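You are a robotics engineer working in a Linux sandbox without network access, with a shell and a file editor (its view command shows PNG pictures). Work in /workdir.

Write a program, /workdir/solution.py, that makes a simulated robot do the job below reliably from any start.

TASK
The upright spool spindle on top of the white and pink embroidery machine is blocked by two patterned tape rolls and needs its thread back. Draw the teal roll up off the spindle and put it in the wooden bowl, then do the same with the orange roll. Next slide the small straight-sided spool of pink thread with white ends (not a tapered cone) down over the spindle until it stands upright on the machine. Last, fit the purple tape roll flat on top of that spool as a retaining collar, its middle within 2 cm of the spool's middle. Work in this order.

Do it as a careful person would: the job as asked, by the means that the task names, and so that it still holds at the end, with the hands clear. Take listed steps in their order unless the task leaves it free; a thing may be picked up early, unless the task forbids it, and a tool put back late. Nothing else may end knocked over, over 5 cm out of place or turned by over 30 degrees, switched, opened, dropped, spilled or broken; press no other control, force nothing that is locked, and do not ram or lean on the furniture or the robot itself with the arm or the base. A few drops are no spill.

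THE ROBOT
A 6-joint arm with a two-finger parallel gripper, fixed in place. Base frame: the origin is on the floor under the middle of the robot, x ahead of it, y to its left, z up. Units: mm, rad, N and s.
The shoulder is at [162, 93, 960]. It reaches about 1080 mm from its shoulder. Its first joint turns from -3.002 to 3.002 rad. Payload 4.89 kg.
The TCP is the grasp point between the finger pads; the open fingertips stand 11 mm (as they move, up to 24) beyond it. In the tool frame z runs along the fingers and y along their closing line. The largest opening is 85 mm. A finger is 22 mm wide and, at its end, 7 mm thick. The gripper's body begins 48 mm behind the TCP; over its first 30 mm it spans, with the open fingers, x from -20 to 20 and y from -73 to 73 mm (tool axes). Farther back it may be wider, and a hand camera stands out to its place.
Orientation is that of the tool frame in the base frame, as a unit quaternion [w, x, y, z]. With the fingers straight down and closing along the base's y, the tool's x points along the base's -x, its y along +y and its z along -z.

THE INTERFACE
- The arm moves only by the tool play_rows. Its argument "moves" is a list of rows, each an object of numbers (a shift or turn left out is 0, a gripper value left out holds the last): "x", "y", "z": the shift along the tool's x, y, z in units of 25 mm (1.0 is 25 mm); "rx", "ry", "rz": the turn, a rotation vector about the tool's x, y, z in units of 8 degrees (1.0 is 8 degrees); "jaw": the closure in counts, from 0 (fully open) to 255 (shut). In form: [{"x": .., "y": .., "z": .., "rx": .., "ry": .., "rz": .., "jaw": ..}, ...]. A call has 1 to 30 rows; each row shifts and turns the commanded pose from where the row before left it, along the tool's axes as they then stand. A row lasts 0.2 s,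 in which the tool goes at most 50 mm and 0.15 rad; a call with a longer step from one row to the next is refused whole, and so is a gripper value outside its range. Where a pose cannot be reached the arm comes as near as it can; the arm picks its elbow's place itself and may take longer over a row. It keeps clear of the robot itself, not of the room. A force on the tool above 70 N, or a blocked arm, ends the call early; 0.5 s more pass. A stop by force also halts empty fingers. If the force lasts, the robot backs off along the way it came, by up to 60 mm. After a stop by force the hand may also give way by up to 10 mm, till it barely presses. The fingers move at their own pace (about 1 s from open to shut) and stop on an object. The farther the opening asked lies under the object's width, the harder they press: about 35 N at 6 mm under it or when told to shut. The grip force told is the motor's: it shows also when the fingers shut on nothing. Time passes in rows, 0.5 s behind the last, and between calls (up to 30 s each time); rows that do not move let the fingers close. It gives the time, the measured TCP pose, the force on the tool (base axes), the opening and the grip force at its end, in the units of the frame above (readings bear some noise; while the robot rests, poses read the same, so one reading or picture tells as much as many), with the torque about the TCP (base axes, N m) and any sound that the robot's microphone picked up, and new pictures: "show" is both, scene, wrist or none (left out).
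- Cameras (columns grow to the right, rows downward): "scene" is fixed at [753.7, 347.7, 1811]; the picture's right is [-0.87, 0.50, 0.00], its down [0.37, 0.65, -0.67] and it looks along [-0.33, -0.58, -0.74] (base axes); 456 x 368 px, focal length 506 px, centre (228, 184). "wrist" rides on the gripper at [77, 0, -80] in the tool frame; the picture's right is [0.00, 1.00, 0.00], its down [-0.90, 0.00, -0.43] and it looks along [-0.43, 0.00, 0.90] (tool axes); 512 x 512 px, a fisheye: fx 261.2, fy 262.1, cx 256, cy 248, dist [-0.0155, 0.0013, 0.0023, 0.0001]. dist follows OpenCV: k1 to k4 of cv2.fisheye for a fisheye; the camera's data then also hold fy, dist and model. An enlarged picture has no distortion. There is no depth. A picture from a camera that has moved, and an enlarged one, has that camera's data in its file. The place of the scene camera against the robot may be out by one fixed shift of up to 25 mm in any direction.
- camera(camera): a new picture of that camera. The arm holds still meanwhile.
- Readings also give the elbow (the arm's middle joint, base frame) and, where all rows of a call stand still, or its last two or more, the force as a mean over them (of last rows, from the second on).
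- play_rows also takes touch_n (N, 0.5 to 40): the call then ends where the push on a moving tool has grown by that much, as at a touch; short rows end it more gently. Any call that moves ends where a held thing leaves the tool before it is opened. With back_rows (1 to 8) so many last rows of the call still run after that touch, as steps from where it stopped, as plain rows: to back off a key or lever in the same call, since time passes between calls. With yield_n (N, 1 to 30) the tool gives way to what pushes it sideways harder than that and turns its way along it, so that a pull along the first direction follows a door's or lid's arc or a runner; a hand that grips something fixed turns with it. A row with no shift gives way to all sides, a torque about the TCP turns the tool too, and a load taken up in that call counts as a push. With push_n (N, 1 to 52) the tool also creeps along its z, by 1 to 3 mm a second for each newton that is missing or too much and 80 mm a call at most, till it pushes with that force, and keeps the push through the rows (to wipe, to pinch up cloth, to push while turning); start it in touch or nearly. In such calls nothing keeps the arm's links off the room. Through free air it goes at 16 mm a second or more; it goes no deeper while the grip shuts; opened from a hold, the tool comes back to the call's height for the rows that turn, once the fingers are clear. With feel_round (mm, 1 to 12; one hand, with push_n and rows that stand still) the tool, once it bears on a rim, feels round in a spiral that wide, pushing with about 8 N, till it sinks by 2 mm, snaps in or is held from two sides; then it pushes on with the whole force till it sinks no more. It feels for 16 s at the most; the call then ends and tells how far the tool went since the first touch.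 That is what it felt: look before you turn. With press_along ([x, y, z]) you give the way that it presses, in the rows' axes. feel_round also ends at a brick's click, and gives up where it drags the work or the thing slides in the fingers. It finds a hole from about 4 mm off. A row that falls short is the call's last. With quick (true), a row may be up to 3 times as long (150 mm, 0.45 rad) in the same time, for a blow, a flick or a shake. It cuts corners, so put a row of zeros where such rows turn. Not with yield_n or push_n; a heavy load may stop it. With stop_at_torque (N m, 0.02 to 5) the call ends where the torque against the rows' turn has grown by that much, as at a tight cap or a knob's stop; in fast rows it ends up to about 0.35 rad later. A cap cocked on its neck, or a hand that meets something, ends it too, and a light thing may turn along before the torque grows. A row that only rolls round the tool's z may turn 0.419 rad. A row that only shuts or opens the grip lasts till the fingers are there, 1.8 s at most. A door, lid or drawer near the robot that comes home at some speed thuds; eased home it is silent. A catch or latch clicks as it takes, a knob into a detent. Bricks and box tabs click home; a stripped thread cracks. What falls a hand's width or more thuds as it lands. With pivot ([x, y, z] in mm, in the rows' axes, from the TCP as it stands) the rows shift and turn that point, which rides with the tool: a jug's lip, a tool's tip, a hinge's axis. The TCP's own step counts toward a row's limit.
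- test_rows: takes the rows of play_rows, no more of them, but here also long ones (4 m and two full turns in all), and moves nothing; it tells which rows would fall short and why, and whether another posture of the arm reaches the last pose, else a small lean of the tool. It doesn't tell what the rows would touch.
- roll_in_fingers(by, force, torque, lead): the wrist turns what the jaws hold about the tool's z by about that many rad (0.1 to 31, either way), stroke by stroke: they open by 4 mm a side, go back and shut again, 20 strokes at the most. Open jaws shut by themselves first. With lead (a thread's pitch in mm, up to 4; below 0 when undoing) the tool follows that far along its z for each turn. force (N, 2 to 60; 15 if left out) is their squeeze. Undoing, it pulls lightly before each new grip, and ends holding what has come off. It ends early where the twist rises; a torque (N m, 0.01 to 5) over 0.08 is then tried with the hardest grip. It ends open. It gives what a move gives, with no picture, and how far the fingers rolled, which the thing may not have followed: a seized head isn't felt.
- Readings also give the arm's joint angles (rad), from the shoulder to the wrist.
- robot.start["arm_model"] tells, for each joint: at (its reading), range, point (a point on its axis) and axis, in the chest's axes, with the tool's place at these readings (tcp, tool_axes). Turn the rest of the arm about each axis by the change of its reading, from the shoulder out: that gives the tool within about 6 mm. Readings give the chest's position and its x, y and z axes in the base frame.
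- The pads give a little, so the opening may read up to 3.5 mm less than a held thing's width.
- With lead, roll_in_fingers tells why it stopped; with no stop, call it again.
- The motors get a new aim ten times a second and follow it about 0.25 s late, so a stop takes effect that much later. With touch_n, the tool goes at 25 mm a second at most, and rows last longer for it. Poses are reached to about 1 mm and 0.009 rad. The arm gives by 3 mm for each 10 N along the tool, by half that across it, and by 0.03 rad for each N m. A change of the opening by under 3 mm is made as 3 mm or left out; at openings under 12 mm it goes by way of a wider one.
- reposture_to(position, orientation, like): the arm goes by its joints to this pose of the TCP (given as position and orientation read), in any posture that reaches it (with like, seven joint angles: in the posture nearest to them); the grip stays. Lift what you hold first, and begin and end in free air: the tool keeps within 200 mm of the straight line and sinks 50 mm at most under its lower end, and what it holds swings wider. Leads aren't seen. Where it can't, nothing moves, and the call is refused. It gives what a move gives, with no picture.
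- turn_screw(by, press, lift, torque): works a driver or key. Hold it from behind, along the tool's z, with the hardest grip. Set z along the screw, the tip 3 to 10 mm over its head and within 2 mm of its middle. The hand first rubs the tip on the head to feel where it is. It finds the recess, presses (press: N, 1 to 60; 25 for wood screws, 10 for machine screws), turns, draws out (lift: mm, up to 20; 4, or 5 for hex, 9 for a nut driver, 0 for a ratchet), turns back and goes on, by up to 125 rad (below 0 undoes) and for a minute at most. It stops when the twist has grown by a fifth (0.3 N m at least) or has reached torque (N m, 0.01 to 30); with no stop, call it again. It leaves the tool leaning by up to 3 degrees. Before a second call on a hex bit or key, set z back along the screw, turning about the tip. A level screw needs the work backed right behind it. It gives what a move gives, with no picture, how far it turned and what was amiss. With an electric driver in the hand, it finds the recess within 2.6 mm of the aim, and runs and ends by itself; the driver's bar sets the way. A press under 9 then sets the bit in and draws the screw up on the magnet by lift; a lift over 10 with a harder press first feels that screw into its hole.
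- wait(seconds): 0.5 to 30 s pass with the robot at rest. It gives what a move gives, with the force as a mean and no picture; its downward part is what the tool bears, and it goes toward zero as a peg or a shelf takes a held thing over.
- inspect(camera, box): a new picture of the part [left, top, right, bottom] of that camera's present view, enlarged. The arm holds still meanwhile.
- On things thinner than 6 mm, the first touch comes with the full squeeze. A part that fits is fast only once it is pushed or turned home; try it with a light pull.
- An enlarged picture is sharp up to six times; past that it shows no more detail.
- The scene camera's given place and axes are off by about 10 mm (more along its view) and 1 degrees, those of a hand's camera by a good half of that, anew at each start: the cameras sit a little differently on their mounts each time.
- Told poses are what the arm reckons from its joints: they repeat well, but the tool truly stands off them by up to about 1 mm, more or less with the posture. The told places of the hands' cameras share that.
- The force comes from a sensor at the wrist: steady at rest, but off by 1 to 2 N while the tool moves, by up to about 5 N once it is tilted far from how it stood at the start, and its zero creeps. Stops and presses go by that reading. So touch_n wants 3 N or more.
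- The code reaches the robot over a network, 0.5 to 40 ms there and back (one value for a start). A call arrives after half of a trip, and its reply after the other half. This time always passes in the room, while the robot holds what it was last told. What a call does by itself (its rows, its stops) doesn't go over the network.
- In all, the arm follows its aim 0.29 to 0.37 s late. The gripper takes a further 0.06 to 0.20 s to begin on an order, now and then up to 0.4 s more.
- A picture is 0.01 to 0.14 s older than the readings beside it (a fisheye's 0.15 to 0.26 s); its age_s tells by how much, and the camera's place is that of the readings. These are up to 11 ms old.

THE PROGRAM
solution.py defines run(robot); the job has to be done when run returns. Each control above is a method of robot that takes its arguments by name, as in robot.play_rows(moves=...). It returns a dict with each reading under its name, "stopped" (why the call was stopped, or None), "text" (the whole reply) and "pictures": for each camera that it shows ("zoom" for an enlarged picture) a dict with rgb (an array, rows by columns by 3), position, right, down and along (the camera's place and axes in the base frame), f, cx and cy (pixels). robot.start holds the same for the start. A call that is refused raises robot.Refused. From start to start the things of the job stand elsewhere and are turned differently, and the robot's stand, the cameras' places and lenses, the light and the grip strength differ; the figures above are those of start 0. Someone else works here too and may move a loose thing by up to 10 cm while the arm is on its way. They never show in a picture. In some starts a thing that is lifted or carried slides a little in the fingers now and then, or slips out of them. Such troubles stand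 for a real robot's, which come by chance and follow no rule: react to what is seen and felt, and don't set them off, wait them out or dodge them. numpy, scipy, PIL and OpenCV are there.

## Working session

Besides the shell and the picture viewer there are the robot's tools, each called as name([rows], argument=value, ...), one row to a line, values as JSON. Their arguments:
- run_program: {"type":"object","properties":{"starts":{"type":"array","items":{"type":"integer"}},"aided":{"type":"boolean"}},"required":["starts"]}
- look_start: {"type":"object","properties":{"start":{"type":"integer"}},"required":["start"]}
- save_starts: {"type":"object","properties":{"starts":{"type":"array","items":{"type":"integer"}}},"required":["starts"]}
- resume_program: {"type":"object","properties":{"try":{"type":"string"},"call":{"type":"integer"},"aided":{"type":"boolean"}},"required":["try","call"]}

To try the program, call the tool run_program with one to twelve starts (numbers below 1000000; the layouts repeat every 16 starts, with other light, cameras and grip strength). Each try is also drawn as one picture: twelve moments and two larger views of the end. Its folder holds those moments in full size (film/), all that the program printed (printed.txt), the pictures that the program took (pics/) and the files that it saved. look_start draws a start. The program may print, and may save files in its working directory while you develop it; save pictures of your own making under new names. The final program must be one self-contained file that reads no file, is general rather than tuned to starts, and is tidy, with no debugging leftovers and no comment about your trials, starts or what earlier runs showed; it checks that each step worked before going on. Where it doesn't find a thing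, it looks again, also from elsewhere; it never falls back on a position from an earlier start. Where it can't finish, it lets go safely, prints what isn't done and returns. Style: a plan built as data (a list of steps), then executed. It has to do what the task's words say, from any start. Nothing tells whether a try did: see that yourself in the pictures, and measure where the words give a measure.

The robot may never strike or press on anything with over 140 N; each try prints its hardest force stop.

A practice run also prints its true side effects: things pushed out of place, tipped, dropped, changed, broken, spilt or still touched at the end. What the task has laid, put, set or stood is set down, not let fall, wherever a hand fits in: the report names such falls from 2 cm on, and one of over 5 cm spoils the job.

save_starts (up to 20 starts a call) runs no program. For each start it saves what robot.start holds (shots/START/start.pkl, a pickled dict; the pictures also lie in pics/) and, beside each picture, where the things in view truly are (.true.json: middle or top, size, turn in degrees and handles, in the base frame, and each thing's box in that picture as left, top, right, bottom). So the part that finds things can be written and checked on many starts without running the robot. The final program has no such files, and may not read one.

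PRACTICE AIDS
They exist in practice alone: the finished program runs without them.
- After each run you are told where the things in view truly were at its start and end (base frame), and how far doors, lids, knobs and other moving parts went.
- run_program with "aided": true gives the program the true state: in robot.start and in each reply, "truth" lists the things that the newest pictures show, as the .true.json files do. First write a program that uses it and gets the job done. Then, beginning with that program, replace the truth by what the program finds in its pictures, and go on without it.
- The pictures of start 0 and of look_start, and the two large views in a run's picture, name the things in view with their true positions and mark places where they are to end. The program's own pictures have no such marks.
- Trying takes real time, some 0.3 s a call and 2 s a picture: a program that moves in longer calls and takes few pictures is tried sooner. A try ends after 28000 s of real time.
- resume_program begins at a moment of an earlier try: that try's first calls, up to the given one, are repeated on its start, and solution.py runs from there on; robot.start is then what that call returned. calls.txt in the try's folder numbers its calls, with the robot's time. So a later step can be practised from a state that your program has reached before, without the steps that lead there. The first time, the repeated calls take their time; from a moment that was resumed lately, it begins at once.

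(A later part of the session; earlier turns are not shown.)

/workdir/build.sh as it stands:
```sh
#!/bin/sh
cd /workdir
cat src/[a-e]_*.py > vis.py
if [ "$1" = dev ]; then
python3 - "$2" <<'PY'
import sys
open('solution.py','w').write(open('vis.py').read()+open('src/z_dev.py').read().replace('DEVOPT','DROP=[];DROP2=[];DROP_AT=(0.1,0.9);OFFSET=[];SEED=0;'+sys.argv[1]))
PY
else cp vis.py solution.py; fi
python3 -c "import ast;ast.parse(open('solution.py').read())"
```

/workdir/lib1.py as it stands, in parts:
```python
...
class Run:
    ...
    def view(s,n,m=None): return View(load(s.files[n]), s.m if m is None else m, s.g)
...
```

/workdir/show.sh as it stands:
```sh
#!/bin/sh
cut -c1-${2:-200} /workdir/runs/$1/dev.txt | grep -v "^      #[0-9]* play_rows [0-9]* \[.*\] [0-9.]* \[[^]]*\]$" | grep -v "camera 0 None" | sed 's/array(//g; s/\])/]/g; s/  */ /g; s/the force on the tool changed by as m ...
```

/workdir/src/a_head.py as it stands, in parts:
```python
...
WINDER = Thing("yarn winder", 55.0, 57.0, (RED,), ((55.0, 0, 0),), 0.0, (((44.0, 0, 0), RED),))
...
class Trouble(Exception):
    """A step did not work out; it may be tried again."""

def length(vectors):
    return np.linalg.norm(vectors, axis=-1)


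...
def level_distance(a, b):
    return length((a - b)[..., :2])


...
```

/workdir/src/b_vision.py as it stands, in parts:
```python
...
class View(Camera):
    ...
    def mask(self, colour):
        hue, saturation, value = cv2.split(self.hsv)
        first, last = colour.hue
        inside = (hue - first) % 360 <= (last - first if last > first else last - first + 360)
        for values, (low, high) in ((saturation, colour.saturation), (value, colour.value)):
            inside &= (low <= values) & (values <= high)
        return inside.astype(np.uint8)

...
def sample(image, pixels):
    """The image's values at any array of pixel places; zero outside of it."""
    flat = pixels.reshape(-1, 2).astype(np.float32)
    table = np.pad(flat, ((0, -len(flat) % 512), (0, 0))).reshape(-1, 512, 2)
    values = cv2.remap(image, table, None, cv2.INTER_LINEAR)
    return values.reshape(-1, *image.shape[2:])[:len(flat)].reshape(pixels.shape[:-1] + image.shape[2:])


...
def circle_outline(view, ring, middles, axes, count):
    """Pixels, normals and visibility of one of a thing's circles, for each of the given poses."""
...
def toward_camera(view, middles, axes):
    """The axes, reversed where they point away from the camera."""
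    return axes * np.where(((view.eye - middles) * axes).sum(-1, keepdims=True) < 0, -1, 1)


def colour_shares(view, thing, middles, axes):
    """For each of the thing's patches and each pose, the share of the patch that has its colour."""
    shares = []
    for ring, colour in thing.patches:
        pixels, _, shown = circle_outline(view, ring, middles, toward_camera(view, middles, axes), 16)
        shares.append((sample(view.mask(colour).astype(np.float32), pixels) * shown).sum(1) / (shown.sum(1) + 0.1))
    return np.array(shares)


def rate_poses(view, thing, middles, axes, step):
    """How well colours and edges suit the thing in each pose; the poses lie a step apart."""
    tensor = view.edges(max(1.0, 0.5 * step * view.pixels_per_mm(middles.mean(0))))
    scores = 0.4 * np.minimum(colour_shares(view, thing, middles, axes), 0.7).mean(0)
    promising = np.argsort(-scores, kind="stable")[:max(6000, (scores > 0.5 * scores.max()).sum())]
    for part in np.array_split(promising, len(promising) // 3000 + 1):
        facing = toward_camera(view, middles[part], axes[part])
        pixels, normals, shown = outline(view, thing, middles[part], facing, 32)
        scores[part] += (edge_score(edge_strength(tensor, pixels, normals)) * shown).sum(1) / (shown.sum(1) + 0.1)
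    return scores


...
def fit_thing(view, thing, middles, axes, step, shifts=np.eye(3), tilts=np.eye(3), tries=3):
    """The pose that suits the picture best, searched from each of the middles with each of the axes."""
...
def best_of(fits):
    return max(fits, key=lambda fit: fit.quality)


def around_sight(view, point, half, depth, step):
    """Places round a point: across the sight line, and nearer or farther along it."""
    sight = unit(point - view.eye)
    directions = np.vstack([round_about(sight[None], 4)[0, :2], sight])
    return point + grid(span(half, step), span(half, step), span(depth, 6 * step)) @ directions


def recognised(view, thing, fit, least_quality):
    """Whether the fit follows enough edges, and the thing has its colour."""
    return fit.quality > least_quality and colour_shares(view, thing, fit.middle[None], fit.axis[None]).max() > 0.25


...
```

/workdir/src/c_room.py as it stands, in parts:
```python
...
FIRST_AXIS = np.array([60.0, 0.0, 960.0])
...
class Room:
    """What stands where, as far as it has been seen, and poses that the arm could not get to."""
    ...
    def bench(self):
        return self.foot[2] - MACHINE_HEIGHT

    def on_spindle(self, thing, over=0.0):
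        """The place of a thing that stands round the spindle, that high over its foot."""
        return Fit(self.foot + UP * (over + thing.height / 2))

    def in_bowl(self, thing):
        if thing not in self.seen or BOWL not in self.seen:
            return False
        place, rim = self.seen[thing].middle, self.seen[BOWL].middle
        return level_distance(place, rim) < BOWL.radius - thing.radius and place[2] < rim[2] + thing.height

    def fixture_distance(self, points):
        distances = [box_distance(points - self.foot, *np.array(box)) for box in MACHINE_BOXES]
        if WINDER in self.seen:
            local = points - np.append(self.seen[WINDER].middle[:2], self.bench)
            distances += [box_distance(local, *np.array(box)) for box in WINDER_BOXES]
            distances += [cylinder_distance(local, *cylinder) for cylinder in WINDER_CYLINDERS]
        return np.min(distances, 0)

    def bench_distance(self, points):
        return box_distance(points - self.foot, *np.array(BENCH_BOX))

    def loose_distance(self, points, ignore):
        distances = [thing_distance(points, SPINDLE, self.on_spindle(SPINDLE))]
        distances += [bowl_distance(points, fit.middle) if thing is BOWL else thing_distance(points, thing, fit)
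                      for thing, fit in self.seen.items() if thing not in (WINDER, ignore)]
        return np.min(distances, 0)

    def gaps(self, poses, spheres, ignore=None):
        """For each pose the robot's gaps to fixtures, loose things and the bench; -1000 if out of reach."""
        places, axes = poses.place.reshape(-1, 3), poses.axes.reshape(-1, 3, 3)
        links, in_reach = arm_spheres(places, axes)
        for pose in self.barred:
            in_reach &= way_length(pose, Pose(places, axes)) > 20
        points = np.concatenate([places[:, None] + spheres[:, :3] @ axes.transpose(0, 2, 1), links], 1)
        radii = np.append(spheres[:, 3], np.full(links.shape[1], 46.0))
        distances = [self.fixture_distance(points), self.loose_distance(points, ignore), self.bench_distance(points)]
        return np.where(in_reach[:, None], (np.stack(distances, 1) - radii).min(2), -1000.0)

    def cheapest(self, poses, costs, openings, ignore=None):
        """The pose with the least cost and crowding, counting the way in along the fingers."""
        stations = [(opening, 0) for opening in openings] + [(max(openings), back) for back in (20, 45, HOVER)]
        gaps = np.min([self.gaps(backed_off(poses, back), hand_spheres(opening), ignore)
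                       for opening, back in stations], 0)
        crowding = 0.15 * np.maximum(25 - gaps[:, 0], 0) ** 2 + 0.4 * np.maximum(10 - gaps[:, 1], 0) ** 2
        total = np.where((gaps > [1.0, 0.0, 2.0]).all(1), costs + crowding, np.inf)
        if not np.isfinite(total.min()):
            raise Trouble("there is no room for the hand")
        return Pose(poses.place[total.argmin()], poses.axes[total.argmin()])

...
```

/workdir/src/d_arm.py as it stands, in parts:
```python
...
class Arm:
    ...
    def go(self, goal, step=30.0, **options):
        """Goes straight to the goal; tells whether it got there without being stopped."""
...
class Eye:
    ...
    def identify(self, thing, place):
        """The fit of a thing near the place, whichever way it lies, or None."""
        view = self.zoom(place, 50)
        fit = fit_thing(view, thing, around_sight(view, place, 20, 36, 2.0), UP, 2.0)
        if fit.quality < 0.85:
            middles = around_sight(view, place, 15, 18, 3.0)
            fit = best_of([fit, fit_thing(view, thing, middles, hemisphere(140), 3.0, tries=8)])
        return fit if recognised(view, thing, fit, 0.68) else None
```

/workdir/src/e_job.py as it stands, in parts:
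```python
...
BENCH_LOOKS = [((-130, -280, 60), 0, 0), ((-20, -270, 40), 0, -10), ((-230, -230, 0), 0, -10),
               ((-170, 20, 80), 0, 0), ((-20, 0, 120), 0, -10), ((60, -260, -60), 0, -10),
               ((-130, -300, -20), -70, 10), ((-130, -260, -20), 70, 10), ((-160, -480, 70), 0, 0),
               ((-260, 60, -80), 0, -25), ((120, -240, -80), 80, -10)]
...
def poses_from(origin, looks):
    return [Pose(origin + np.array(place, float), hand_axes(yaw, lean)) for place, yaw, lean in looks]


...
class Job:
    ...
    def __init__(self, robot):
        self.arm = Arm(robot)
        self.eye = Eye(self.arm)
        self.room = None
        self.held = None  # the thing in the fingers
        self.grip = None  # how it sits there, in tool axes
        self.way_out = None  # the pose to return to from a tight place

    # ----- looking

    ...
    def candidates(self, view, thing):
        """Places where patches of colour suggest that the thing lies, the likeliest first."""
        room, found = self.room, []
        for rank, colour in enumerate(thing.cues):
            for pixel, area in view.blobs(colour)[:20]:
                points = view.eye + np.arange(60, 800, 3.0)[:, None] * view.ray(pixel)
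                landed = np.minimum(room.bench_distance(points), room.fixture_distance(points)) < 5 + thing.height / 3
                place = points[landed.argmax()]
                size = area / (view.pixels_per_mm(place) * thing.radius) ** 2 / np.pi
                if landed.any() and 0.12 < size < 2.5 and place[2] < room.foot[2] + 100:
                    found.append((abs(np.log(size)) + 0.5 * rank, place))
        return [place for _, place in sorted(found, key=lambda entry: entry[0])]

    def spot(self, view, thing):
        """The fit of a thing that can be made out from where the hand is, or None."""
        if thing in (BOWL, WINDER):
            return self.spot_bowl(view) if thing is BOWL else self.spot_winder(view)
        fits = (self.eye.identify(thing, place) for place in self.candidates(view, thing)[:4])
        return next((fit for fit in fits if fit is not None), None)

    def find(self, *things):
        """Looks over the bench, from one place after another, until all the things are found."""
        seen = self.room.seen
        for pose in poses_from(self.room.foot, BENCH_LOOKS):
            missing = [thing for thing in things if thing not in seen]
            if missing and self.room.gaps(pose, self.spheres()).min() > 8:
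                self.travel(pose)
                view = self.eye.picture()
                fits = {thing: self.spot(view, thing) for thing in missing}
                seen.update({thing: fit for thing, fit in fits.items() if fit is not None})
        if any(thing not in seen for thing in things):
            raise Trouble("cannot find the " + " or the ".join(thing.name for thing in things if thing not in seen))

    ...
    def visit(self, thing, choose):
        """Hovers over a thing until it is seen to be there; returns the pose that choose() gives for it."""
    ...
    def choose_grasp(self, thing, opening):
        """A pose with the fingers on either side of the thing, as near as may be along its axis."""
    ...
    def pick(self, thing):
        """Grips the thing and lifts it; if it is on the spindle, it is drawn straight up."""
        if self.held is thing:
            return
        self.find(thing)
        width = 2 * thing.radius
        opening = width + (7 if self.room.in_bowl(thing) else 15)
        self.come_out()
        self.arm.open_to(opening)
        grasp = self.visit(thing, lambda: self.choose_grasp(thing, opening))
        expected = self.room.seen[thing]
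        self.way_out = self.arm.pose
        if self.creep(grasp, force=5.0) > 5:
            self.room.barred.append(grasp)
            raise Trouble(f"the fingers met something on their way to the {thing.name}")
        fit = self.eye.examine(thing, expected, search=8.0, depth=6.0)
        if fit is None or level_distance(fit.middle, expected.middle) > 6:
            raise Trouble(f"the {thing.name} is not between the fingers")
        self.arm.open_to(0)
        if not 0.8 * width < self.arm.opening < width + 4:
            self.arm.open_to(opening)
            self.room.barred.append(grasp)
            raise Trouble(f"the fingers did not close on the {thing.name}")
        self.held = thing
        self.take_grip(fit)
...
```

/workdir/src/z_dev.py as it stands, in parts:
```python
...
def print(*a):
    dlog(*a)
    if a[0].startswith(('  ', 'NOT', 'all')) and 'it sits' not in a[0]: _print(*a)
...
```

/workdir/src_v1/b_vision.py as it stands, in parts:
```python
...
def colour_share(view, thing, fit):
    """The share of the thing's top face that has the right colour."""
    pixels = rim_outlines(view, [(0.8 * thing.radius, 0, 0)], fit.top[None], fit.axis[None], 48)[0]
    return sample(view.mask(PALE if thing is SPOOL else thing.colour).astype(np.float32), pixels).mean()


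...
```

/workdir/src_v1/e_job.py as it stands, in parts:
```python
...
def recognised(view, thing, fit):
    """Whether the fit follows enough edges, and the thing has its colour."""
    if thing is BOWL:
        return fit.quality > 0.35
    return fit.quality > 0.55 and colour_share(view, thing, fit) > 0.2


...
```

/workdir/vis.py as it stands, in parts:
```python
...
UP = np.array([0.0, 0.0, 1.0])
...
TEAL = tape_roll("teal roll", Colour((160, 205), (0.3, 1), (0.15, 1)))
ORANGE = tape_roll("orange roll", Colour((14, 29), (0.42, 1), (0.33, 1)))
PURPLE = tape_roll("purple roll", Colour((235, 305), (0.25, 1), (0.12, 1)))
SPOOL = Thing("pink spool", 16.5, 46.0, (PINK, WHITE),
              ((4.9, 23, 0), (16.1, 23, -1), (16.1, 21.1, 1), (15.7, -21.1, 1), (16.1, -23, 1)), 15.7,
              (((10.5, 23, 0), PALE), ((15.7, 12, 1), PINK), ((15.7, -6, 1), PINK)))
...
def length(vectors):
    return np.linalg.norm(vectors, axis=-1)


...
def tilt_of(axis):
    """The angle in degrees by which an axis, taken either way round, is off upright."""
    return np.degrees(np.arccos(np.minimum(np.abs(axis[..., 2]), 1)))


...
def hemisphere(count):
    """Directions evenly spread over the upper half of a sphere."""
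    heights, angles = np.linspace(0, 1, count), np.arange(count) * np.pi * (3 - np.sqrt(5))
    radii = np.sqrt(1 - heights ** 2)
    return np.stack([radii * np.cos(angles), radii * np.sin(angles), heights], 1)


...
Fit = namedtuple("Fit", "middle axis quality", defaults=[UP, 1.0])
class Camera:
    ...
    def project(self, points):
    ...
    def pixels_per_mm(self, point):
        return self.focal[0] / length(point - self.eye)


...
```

run_program(starts=[11,13,14,9], aided=true)

```text
start 11: the program ran to its end; ended at 310 s after 199 calls; force stops 0; side effects: none; picture: runs/013_start11/film.png
truly, at the start (base frame, mm): washi tape middle [680.0, -10.0, 1177.0], turned 90.0 degrees; bead bowl middle [657.0, -440.0, 906.0], turned -174.0 degrees; washi tape middle [680.0, -10.0, 1162.0], turned 90.0 degrees; embroidery thread spool middle [452.0, -212.0, 903.0], turned -75.0 degrees; embroidery machine spool pin top [680.0, -8.0, 1155.0], turned -90.0 degrees; washi tape middle [439.0, -422.0, 887.0], turned 113.0 degrees
truly, at the end (base frame, mm): washi tape middle [657.0, -444.0, 892.0], turned 8.0 degrees; bead bowl middle [657.0, -440.0, 906.0], turned -174.0 degrees; washi tape middle [656.0, -442.0, 907.0], turned -12.0 degrees; embroidery thread spool middle [666.0, 34.0, 1170.0], turned -30.0 degrees; embroidery machine spool pin top [680.0, -8.0, 1155.0], turned -90.0 degrees; washi tape middle [439.0, -422.0, 887.0], turned 113.0 degrees; embroidery machine handwheel middle [670.0, -140.0, 1090.0], turned to 0.0 degrees (shut 0.0, open 360.0); embroidery machine sew button middle [606.0, -78.0, 990.0], slid to -0.0 (shut 0.0, open 4.0); embroidery machine power switch middle [415.0, -93.0, 903.0], turned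 to -25.0 degrees (shut -25.0, open 25.0); embroidery machine foot lever middle [625.0, 170.0, 1057.0], turned to 0.0 degrees (shut 0.0, open 50.0); embroidery machine hoop carriage middle [515.0, 122.0, 938.0], slid to 0.0 (shut -2.0, open 170.0)
truly, parts that move: embroidery machine handwheel turns from 0 (shut) to 360 (open) degrees: 0 at the start, 0 to 0 on the way, 0 at the end; embroidery machine foot lever turns from 0 (shut) to 50 (open) degrees: 0 at the start, 0 to 0 on the way, 0 at the end; embroidery machine sew button slides from 0 (shut) to 4 (open) mm: -0 at the start, -0 to -0 on the way, -0 at the end; embroidery machine hoop carriage slides from -2 (shut) to 170 (open) mm: 0 at the start, 0 to 0 on the way, 0 at the end; yarn winder swift turns from 0 (shut) to 360 (open) degrees: -0 at the start, -0 to -0 on the way, -0 at the end; yarn winder spindle turns from 0 (shut) to 360 (open) degrees: 0 at the start, 0 to 0 on the way, 0 at the end; embroidery machine power switch turns from -25 (shut) to 25 (open) degrees: -25 at the start, -25 to -25 on the way, -25 at the end; embroidery machine needle bar slides from -1 (shut) to 21 (open) mm: -0 at the start, -0 to -0 on the way, -0 at the end
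  the teal roll slipped out of the fingers
  the orange roll slipped out of the fingers
  the pink spool slipped out of the fingers
  there is no room for the hand
  there is no room for the hand
  there is no room for the hand
  there is no room for the hand
  there is no room for the hand
NOT DONE: slide the pink spool onto the spindle; fit the purple roll on top of the spool

start 13: the program ran to its end; ended at 1013 s after 463 calls; force stops 0; side effects: stitcher spool on the floor; picture: runs/013_start13/film.png
truly, at the start (base frame, mm): washi tape middle [730.0, -10.0, 1177.0], turned 90.0 degrees; bead bowl middle [657.0, -320.0, 906.0], turned -168.0 degrees; washi tape middle [730.0, -10.0, 1162.0], turned 90.0 degrees; embroidery thread spool middle [550.0, -267.0, 903.0], turned -8.0 degrees; embroidery machine spool pin top [730.0, -8.0, 1155.0], turned -90.0 degrees; washi tape middle [518.0, -344.0, 887.0], turned 155.0 degrees
truly, at the end (base frame, mm): washi tape middle [663.0, -321.0, 892.0], turned 121.0 degrees; bead bowl middle [657.0, -320.0, 906.0], turned -168.0 degrees; washi tape middle [656.0, -321.0, 907.0], turned 90.0 degrees; embroidery machine spool pin top [730.0, -8.0, 1155.0], turned -90.0 degrees; washi tape middle [518.0, -344.0, 887.0], turned 155.0 degrees; embroidery machine handwheel middle [720.0, -140.0, 1090.0], turned to 0.0 degrees (shut 0.0, open 360.0); embroidery machine sew button middle [656.0, -78.0, 990.0], slid to -0.0 (shut 0.0, open 4.0); embroidery machine power switch middle [465.0, -93.0, 903.0], turned to -25.0 degrees (shut -25.0, open 25.0); embroidery machine foot lever middle [675.0, 170.0, 1057.0], turned to 0.0 degrees (shut 0.0, open 50.0); embroidery machine hoop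 carriage middle [565.0, 122.0, 938.0], slid to 0.0 (shut -2.0, open 170.0)
truly, parts that move: embroidery machine handwheel turns from 0 (shut) to 360 (open) degrees: 0 at the start, 0 to 0 on the way, 0 at the end; embroidery machine foot lever turns from 0 (shut) to 50 (open) degrees: 0 at the start, 0 to 0 on the way, 0 at the end; embroidery machine sew button slides from 0 (shut) to 4 (open) mm: -0 at the start, -0 to -0 on the way, -0 at the end; embroidery machine hoop carriage slides from -2 (shut) to 170 (open) mm: 0 at the start, 0 to 0 on the way, 0 at the end; yarn winder swift turns from 0 (shut) to 360 (open) degrees: -0 at the start, -0 to -0 on the way, -0 at the end; yarn winder spindle turns from 0 (shut) to 360 (open) degrees: 0 at the start, 0 to 0 on the way, 0 at the end; embroidery machine power switch turns from -25 (shut) to 25 (open) degrees: -25 at the start, -25 to -25 on the way, -25 at the end; embroidery machine presser foot slides from 0 (shut) to 18 (open) mm: -0 at the start, -0 to -0 on the way, -0 at the end
  the teal roll slipped out of the fingers
  the orange roll slipped out of the fingers
  the pink spool slipped out of the fingers
  cannot find the pink spool
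  cannot find the pink spool
  there is no room for the hand
  there is no room for the hand
  there is no room for the hand
NOT DONE: slide the pink spool onto the spindle; fit the purple roll on top of the spool

start 14: the program ran to its end; ended at 664 s after 445 calls; force stops 0; side effects: stitcher spool was dropped, not set down; picture: runs/013_start14/film.png
truly, at the start (base frame, mm): washi tape middle [680.0, -10.0, 1177.0], turned 90.0 degrees; bead bowl middle [785.0, -392.0, 906.0], turned 110.0 degrees; washi tape middle [680.0, -10.0, 1162.0], turned 90.0 degrees; embroidery thread spool middle [442.0, -274.0, 903.0], turned -170.0 degrees; embroidery machine spool pin top [680.0, -8.0, 1155.0], turned -90.0 degrees; washi tape middle [505.0, -387.0, 887.0], turned -154.0 degrees
truly, at the end (base frame, mm): washi tape middle [790.0, -400.0, 892.0], turned 45.0 degrees; bead bowl middle [785.0, -393.0, 906.0], turned 110.0 degrees; washi tape middle [783.0, -396.0, 907.0], turned 55.0 degrees; embroidery thread spool middle [681.0, -8.0, 1178.0], turned -164.0 degrees; embroidery machine spool pin top [680.0, -8.0, 1155.0], turned -90.0 degrees; washi tape middle [681.0, -10.0, 1208.0], turned -119.0 degrees; embroidery machine handwheel middle [670.0, -140.0, 1090.0], turned to 0.0 degrees (shut 0.0, open 360.0); embroidery machine sew button middle [606.0, -78.0, 990.0], slid to -0.0 (shut 0.0, open 4.0); embroidery machine power switch middle [415.0, -93.0, 903.0], turned to -25.0 degrees (shut -25.0, open 25.0); embroidery machine foot lever middle [625.0, 170.0, 1057.0], turned to 0.0 degrees (shut 0.0, open 50.0); embroidery machine hoop carriage middle [515.0, 122.0, 938.0], slid to 0.0 (shut -2.0, open 170.0)
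truly, parts that move: embroidery machine handwheel turns from 0 (shut) to 360 (open) degrees: 0 at the start, 0 to 0 on the way, 0 at the end; embroidery machine foot lever turns from 0 (shut) to 50 (open) degrees: 0 at the start, 0 to 0 on the way, 0 at the end; embroidery machine sew button slides from 0 (shut) to 4 (open) mm: -0 at the start, -0 to -0 on the way, -0 at the end; embroidery machine hoop carriage slides from -2 (shut) to 170 (open) mm: 0 at the start, 0 to 0 on the way, 0 at the end; yarn winder swift turns from 0 (shut) to 360 (open) degrees: -0 at the start, -0 to -0 on the way, -0 at the end; yarn winder spindle turns from 0 (shut) to 360 (open) degrees: 0 at the start, 0 to 0 on the way, 0 at the end; embroidery machine power switch turns from -25 (shut) to 25 (open) degrees: -25 at the start, -25 to -25 on the way, -25 at the end; embroidery machine presser foot slides from 0 (shut) to 18 (open) mm: -0 at the start, -0 to -0 on the way, -0 at the end
  the teal roll slipped out of the fingers
  the orange roll slipped out of the fingers
  the pink spool slipped out of the fingers
  the purple roll slipped out of the fingers
  cannot find the purple roll
  cannot find the purple roll
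  cannot find the purple roll
  cannot find the purple roll
  cannot find the purple roll
NOT DONE: fit the purple roll on top of the spool

start 9: the program ran to its end; ended at 299 s after 195 calls; force stops 0; side effects: none; picture: runs/013_start9/film.png
truly, at the start (base frame, mm): washi tape middle [630.0, -10.0, 1177.0], turned 90.0 degrees; bead bowl middle [666.0, -331.0, 906.0], turned 26.0 degrees; washi tape middle [630.0, -10.0, 1162.0], turned 90.0 degrees; embroidery thread spool middle [389.0, -268.0, 903.0], turned -16.0 degrees; embroidery machine spool pin top [630.0, -8.0, 1155.0], turned -90.0 degrees; washi tape middle [460.0, -357.0, 887.0], turned 50.0 degrees; embroidery machine handwheel middle [620.0, -140.0, 1090.0], turned to 0.0 degrees (shut 0.0, open 360.0); embroidery machine foot lever middle [575.0, 170.0, 1057.0], turned to 0.0 degrees (shut 0.0, open 50.0); embroidery machine sew button middle [556.0, -78.0, 990.0], slid to -0.0 (shut 0.0, open 4.0)
truly, at the end (base frame, mm): washi tape middle [665.0, -334.0, 892.0], turned 105.0 degrees; bead bowl middle [666.0, -331.0, 906.0], turned 26.0 degrees; washi tape middle [666.0, -333.0, 907.0], turned 31.0 degrees; embroidery thread spool middle [653.0, -252.0, 895.0], turned 30.0 degrees; embroidery machine spool pin top [630.0, -8.0, 1155.0], turned -90.0 degrees; washi tape middle [460.0, -357.0, 887.0], turned 50.0 degrees; embroidery machine handwheel middle [620.0, -140.0, 1090.0], turned to 0.0 degrees (shut 0.0, open 360.0); embroidery machine sew button middle [556.0, -78.0, 990.0], slid to -0.0 (shut 0.0, open 4.0); embroidery machine power switch middle [365.0, -93.0, 903.0], turned to -25.0 degrees (shut -25.0, open 25.0); embroidery machine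 foot lever middle [575.0, 170.0, 1057.0], turned to 0.0 degrees (shut 0.0, open 50.0); embroidery machine hoop carriage middle [465.0, 122.0, 938.0], slid to 0.0 (shut -2.0, open 170.0); thread spool middle [844.0, -102.0, 1453.0], turned -85.0 degrees
truly, parts that move: embroidery machine handwheel turns from 0 (shut) to 360 (open) degrees: 0 at the start, 0 to 0 on the way, 0 at the end; embroidery machine foot lever turns from 0 (shut) to 50 (open) degrees: 0 at the start, 0 to 0 on the way, 0 at the end; embroidery machine sew button slides from 0 (shut) to 4 (open) mm: -0 at the start, -0 to -0 on the way, -0 at the end; embroidery machine hoop carriage slides from -2 (shut) to 170 (open) mm: 0 at the start, 0 to 0 on the way, 0 at the end; yarn winder swift turns from 0 (shut) to 360 (open) degrees: -0 at the start, -0 to -0 on the way, -0 at the end; yarn winder spindle turns from 0 (shut) to 360 (open) degrees: 0 at the start, 0 to 0 on the way, 0 at the end; embroidery machine power switch turns from -25 (shut) to 25 (open) degrees: -25 at the start, -25 to -25 on the way, -25 at the end; embroidery machine presser foot slides from 0 (shut) to 18 (open) mm: -0 at the start, -0 to -0 on the way, -0 at the end
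  the teal roll slipped out of the fingers
  the orange roll slipped out of the fingers
  the pink spool slipped out of the fingers
  there is no room for the hand
  there is no room for the hand
  there is no room for the hand
  there is no room for the hand
  there is no room for the hand
NOT DONE: slide the pink spool onto the spindle; fit the purple roll on top of the spool
```

```bash
cd /workdir && for s in 11 9 14; do echo == $s; ./show.sh 013_start$s 170 | sed -n '/DEV DROP2 pink/,$p' | grep -v "^ look_at\|^ cheapest" | head -9; done; echo; ./show.sh 013_start13 150 | grep "identify" | grep -v None; ./show.sh 013_start13 150 | grep -c "identify"; for s in 11 13; do ./show.sh 013_start$s 170 | sed -n '/DEV DROP2 teal/,/area_in/p' | head -9; done
```

```text
== 11
DEV DROP2 pink spool [ 676.8 -6.8 1240.9]
 the pink spool slipped out of the fingers
 truth (spool, [666.0, 34.0, 1170.0], 90)
 identify #184 pink spool [ 686.5 -942.9 899.6] None
 identify #186 pink spool [ 437.6 -424. 897.7] None
 identify #188 pink spool [ 677.2 -422. 1153.5] None
 identify #193 pink spool [ 438.6 -422.1 898.7] ([ 441.1, -418.6, 889.6], 77.0, 0.69)
 there is no room for the hand
 there is no room for the hand
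== 9
DEV DROP2 pink spool [ 633.2 -12.2 1250.6]
 #181 play_rows 1 [632.1, -11.3, 1259.0] 43.2 [-0.7, -0.5, -0.2] heard: thud
 the pink spool slipped out of the fingers
 truth (spool, [653.0, -252.0, 895.0], 90)
 identify #189 pink spool [ 648.9 -253. 899.2] ([ 666.5, -247.5, 872.2], 89.3, 0.71)
 there is no room for the hand
 there is no room for the hand
 there is no room for the hand
 there is no room for the hand
== 14
DEV DROP2 pink spool [ 680.2 -7.2 1254.1]
 the pink spool slipped out of the fingers
 truth (spool, [679.0, -7.0, 1178.0], 0)
 identify #185 pink spool [ 679.4 -7.8 1174.5] ([ 681.5, -4.7, 1176.9], 0.2, 0.79)
 examine #191 pink spool [ 681.5 -4.7 1176.9] ([ 679.1, -6.9, 1178.8], 0.1, 0.78)
 examine #195 pink spool [ 679.1 -6.9 1178.8] ([ 679.6, -6.8, 1177.5], 0.4, 0.83)
 truth (spool, [679.0, -7.0, 1254.0], 0)
 truth (spool, [680.0, -7.0, 1254.0], 1)
 truth (spool, [680.0, -8.0, 1239.0], 1)

 identify #42 pink spool [ 550.9 -265.5 898.2] ([ 550.5, -265.8, 904.8], 2.3, 1.0)
 identify #44 purple roll [ 519.9 -358.8 887.6] ([ 517.6, -343.7, 886.4], 5.9, 0.99)
 identify #64 teal roll [ 733. 23.3 1164.3] ([ 724.7, -5.9, 1177.3], 0.1, 0.92)
 identify #116 orange roll [ 709.8 -12.1 1164.2] ([ 723.4, -8.6, 1163.4], 0.6, 0.95)
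 identify #459 pink spool [ 515.5 -342. 898.4] ([ 519.7, -388.6, 829.3], 60.3, 0.69)
104
DEV DROP2 teal roll [ 682.1 -1.8 1217.6]
 the teal roll slipped out of the fingers
 truth ( tape, [682.0, -3.0, 1177.0], 0)
 identify #62 teal roll [ 691.2 24.3 1164.6] ([ 681.9, -2.6, 1176.8], 0.4, 0.87)
 cheapest #63 [ 681.9 -2.6 1193.4] [80. 0. 0.] [ 21. 10.8 296. ]
 examine #68 teal roll [ 681.9 -2.6 1176.8] ([ 681.9, -3.4, 1177.6], 0.4, 0.98)
 cheapest #68 [ 681.9 -3.4 1194.2] [0. 0. 0.] [ 21.8 8.2 296.8]
 examine #72 teal roll [ 681.9 -3.4 1177.6] ([ 682. , -3.1, 1177.7], 0.5, 0.93)
 truth ( tape, [681.0, -3.0, 1252.0], 1)
DEV DROP2 teal roll [ 723.5 -10.6 1220.6]
 the teal roll slipped out of the fingers
 truth ( tape, [725.0, -8.0, 1177.0], 0) ( tape, [730.0, -9.0, 1162.0], 0)
 identify #64 teal roll [ 733. 23.3 1164.3] ([ 724.7, -5.9, 1177.3], 0.1, 0.92)
 cheapest #65 [ 724.7 -5.9 1193.9] [-30. 0. 0.] [ 21.3 11.1 296.3]
 examine #70 teal roll [ 724.7 -5.9 1177.3] ([ 724. , -6.4, 1177.7], 0.4, 0.96)
 cheapest #70 [ 724. -6.4 1194.3] [-20. 0. 0.] [ 21.7 11.2 296.7]
 examine #74 teal roll [ 724. -6.4 1177.7] ([ 723.9, -6.3, 1177.6], 0.4, 0.93)
 truth ( tape, [724.0, -7.0, 1251.0], 1)
```

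```bash
cd /workdir && python3 - <<'E'
def sub(f,a,b,n=1):
    s=open(f).read(); assert s.count(a)>=1,(f,a); open(f,'w').write(s.replace(a,b) if n==0 else s.replace(a,b,n))
V='src/b_vision.py'
sub(V,'''def colour_shares(view, thing, middles, axes):
    """For each of the thing's patches and each pose, the share of the patch that has its colour."""
    shares = []
    for ring, colour in thing.patches:
        pixels, _, shown = circle_outline(view, ring, middles, toward_camera(view, middles, axes), 16)
        shares.append((sample(view.mask(colour).astype(np.float32), pixels) * shown).sum(1) / (shown.sum(1) + 0.1))
    return np.array(shares)
''','''def colour_share(view, thing, middles, axes):
    """For each pose, how much of what shows of the thing's patches has the right colour."""
    right, total = 0.0, 0.1
    for ring, colour in thing.patches:
        pixels, _, shown = circle_outline(view, ring, middles, toward_camera(view, middles, axes), 16)
        right = right + (sample(view.mask(colour).astype(np.float32), pixels) * shown).sum(1)
        total = total + shown.sum(1)
    return right / total
''')
sub(V,'scores = 0.4 * np.minimum(colour_shares(view, thing, middles, axes), 0.7).mean(0)','scores = 0.4 * np.minimum(colour_share(view, thing, middles, axes), 0.7)')
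sub(V,'colour_shares(view, thing, fit.middle[None], fit.axis[None]).max() > 0.25','colour_share(view, thing, fit.middle[None], fit.axis[None])[0] > 0.3')
E
./build.sh; cat > t.py <<'E'
from lib1 import *
import sys
from multiprocessing import Pool
T={'pink':SPOOL,'teal':TEAL,'orange':ORANGE,'purple':PURPLE}
def one(d):
    R=Run(d); out=[]
    for l in open(d+'/dev.txt'):
        m=re.match(r'\s+(identify|examine) #(\d+) (\w+) \w+ \[([^\]]*)\] (None|\(array\(\[([^\]]*)\]\), ([\d.]+), ([\d.]+))',l)
        if not m or m[5]=='None' or int(m[2]) not in R.files: continue
        if m[1]=='examine' and float(m[7])>10: continue
        th=T[m[3]]; v=R.view(int(m[2])); place=np.array(m[4].split(),float); old=np.array(m[6].split(','),float)
        if m[1]=='identify':
            fit = fit_thing(v, th, around_sight(v, place, 20, 36, 2.0), UP, 2.0)
            if fit.quality < 0.85: fit = best_of([fit, fit_thing(v, th, around_sight(v, place, 15, 18, 3.0), hemisphere(140), 3.0, tries=8)])
        else: fit=fit_thing(v, th, around_sight(v, place, 12, 12, 1), UP, 1)
        out.append((m[1],m[3],d[5:],int(m[2]),round(float(length(fit.middle-old)),1),float(m[8]),round(fit.quality,2),round(float(colour_share(v,th,fit.middle[None],fit.axis[None])[0]),2),round(float(tilt_of(fit.axis))),fit.middle.round()))
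    return out
with Pool(8) as p: res=sum(p.map(one,sorted(glob.glob('runs/009*')+glob.glob('runs/01[0-3]*'))),[])
for k in ('identify','examine'):
    for n in T:
        r=[x for x in res if x[0]==k and x[1]==n]
        print(k,n,len(r),'share',np.percentile([x[7] for x in r],[0,5,50]),'q',np.percentile([x[6] for x in r],[0,5,50]))
for x in res:
    if x[4]>3 or x[7]<0.45 or x[6]<0.73: print(x)
E
nproc; time python3 t.py
```

```text
2
identify pink 27 share [0.11 0.36 0.62] q [0.68 0.69 0.99]
identify teal 11 share [0.52 0.52 0.6 ] q [0.81 0.83 0.95]
identify orange 9 share [0.51 0.52 0.61] q [0.89 0.91 0.97]
identify purple 19 share [0.45 0.49 0.58] q [0.87 0.93 0.97]
examine pink 54 share [0.7  0.7  0.73] q [0.72 0.77 0.93]
examine teal 46 share [0.42 0.52 0.57] q [0.91 0.92 0.95]
examine orange 48 share [0.5  0.5  0.57] q [0.86 0.88 0.91]
examine purple 39 share [0.5  0.5  0.61] q [0.95 0.96 0.98]
('examine', 'pink', '011_start6', 221, 0.2, 0.72, np.float64(0.72), 0.83, 1, array([450., -63., 903.]))
('identify', 'purple', '012_start5', 46, 3.8, 0.98, np.float64(0.95), 0.58, 1, array([ 404., -374.,  889.]))
('identify', 'pink', '013_start11', 193, 43.6, 0.69, np.float64(0.68), 0.11, 1, array([ 432., -431.,  849.]))
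('examine', 'teal', '013_start13', 70, 0.1, 0.96, np.float64(0.96), 0.42, 0, array([ 724.,   -6., 1178.]))
('identify', 'pink', '013_start13', 459, 35.5, 0.69, np.float64(0.68), 0.35, 78, array([ 521., -368.,  858.]))
('identify', 'pink', '013_start9', 189, 29.2, 0.71, np.float64(0.71), 0.37, 74, array([ 652., -252.,  897.]))
real	2m36.345s
user	5m4.233s
sys	0m2.271s
```

```bash
cd /workdir && python3 - <<'E'
def sub(f,a,b,n=1):
    s=open(f).read(); assert s.count(a)>=1,(f,a); open(f,'w').write(s.replace(a,b) if n==0 else s.replace(a,b,n))
E='src/e_job.py'
sub('src/d_arm.py','recognised(view, thing, fit, 0.68)','recognised(view, thing, fit, 0.7)')
sub(E,'''                landed = np.minimum(room.bench_distance(points), room.fixture_distance(points)) < 5 + thing.height / 3
                place = points[landed.argmax()]
                size = area / (view.pixels_per_mm(place) * thing.radius) ** 2 / np.pi
                if landed.any() and 0.12 < size < 2.5 and place[2] < room.foot[2] + 100:
                    found.append((abs(np.log(size)) + 0.5 * rank, place))
''','''                landed = room.distances(points, thing).min(0) < 5 + thing.height / 3
                place = points[landed.argmax()]
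                size = area / (view.pixels_per_mm(place) * thing.radius) ** 2 / np.pi
                if landed.any() and 0.12 < size < 2.5 and room.within_range(place):
                    found.append((abs(np.log(size)) + 0.5 * rank, place))
''')
sub(E,'''        fits = (self.eye.identify(thing, place) for place in self.candidates(view, thing)[:4])
        return next((fit for fit in fits if fit is not None), None)
''','''        fits = (self.eye.identify(thing, place) for place in self.candidates(view, thing)[:4])
        return next((fit for fit in fits if fit is not None and self.room.within_range(fit.middle)), None)
''')
sub(E,'''        seen = self.room.seen
        for pose in poses_from(self.room.foot, BENCH_LOOKS):
            missing''','''        seen, looks = self.room.seen, poses_from(self.room.foot, BENCH_LOOKS)
        for pose in looks[self.first_look:] + looks[:self.first_look]:
            missing''')
sub(E,'''        self.way_out = None  # the pose to return to from a tight place
''','''        self.way_out = None  # the pose to return to from a tight place
        self.first_look = 0  # where a search of the bench begins
''')
sub(E,'''        grasp = self.visit(thing, lambda: self.choose_grasp(thing, opening))
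''','''        try:
            grasp = self.visit(thing, lambda: self.choose_grasp(thing, opening))
        except NoRoom:
            self.first_look = (self.first_look + 1) % len(BENCH_LOOKS)
            if not self.room.in_bowl(thing):
                del self.room.seen[thing]
            raise
''')
R='src/c_room.py'
sub(R,'''    def gaps(self, poses, spheres, ignore=None):''','''    def distances(self, points, ignore):
        return np.array([self.fixture_distance(points), self.loose_distance(points, ignore), self.bench_distance(points)])

    def gaps(self, poses, spheres, ignore=None):''')
sub(R,'''        distances = [self.fixture_distance(points), self.loose_distance(points, ignore), self.bench_distance(points)]
        return np.where(in_reach[:, None], (np.stack(distances, 1) - radii).min(2), -1000.0)''','''        return np.where(in_reach, (self.distances(points, ignore) - radii).min(2), -1000.0).T''')
sub(R,'''    def in_bowl(self, thing):''','''    def within_range(self, place):
        """Whether a thing that the arm could fetch may have its middle there."""
        return self.bench < place[2] < self.foot[2] + 100 and level_distance(place, FIRST_AXIS) < 1000

    def in_bowl(self, thing):''')
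sub(R,'raise Trouble("there is no room for the hand")','raise NoRoom("there is no room for the hand")')
sub('src/a_head.py','''def length(vectors):''','''class NoRoom(Trouble):
    """The hand does not fit where it would have to go."""


def length(vectors):''')
E
awk 'length>120{print FILENAME": "FNR": "length}' src/[a-e]*.py; ./build.sh; cat > t.py <<'E'
from lib1 import *
class J(Job):
    def __init__(s): pass
for d,foot,tr,th,n0 in (('013_start11',(680,-8,1155),(666,34,1170),SPOOL,182),('013_start14',(680,-8,1155),(681,-10,1208),PURPLE,230)):
    R=Run(d); j=J(); j.room=Room(np.array(foot,float)); r=j.room
    r.seen[WINDER]=Fit(r.foot+[-150,-538,57-275])
    if th is PURPLE: r.seen[SPOOL]=r.on_spindle(SPOOL)
    for k in [k for k in R.files if k>=n0 and R.files[k].endswith('wrist')][:7]:
        v=R.view(k); print(d,k,R.files[k][-13:],v.project(np.array(tr,float)).round(),[int(length(p-tr)) for p in j.candidates(v,th)])
E
python3 t.py
```

```text
src/c_room.py: 188: 122
013_start11 182 ics/213_wrist [508. 347.] [579, 456]
013_start11 191 ics/223_wrist [559. 279.] [577, 439, 509]
013_start14 244 ics/282_wrist [499. 384.] [21]
013_start14 247 ics/286_wrist [555. 320.] []
013_start14 250 ics/289_wrist [433. 453.] []
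013_start14 253 ics/292_wrist [230. 435.] []
013_start14 258 ics/297_wrist [250. 270.] [12, 466]
013_start14 266 ics/306_wrist [683. 342.] []
013_start14 269 ics/309_wrist [609. -17.] []
```

```bash
cd /workdir && python3 - <<'E'
def sub(f,a,b,n=1):
    s=open(f).read(); assert s.count(a)>=1,(f,a); open(f,'w').write(s.replace(a,b) if n==0 else s.replace(a,b,n))
sub('src/c_room.py','''        return np.array([self.fixture_distance(points), self.loose_distance(points, ignore), self.bench_distance(points)])''','''        """The points' distances to fixtures, to loose things and to the bench."""
        fixtures, loose = self.fixture_distance(points), self.loose_distance(points, ignore)
        return np.array([fixtures, loose, self.bench_distance(points)])''')
E
./build.sh dev ""
```

```text
(no output)
```

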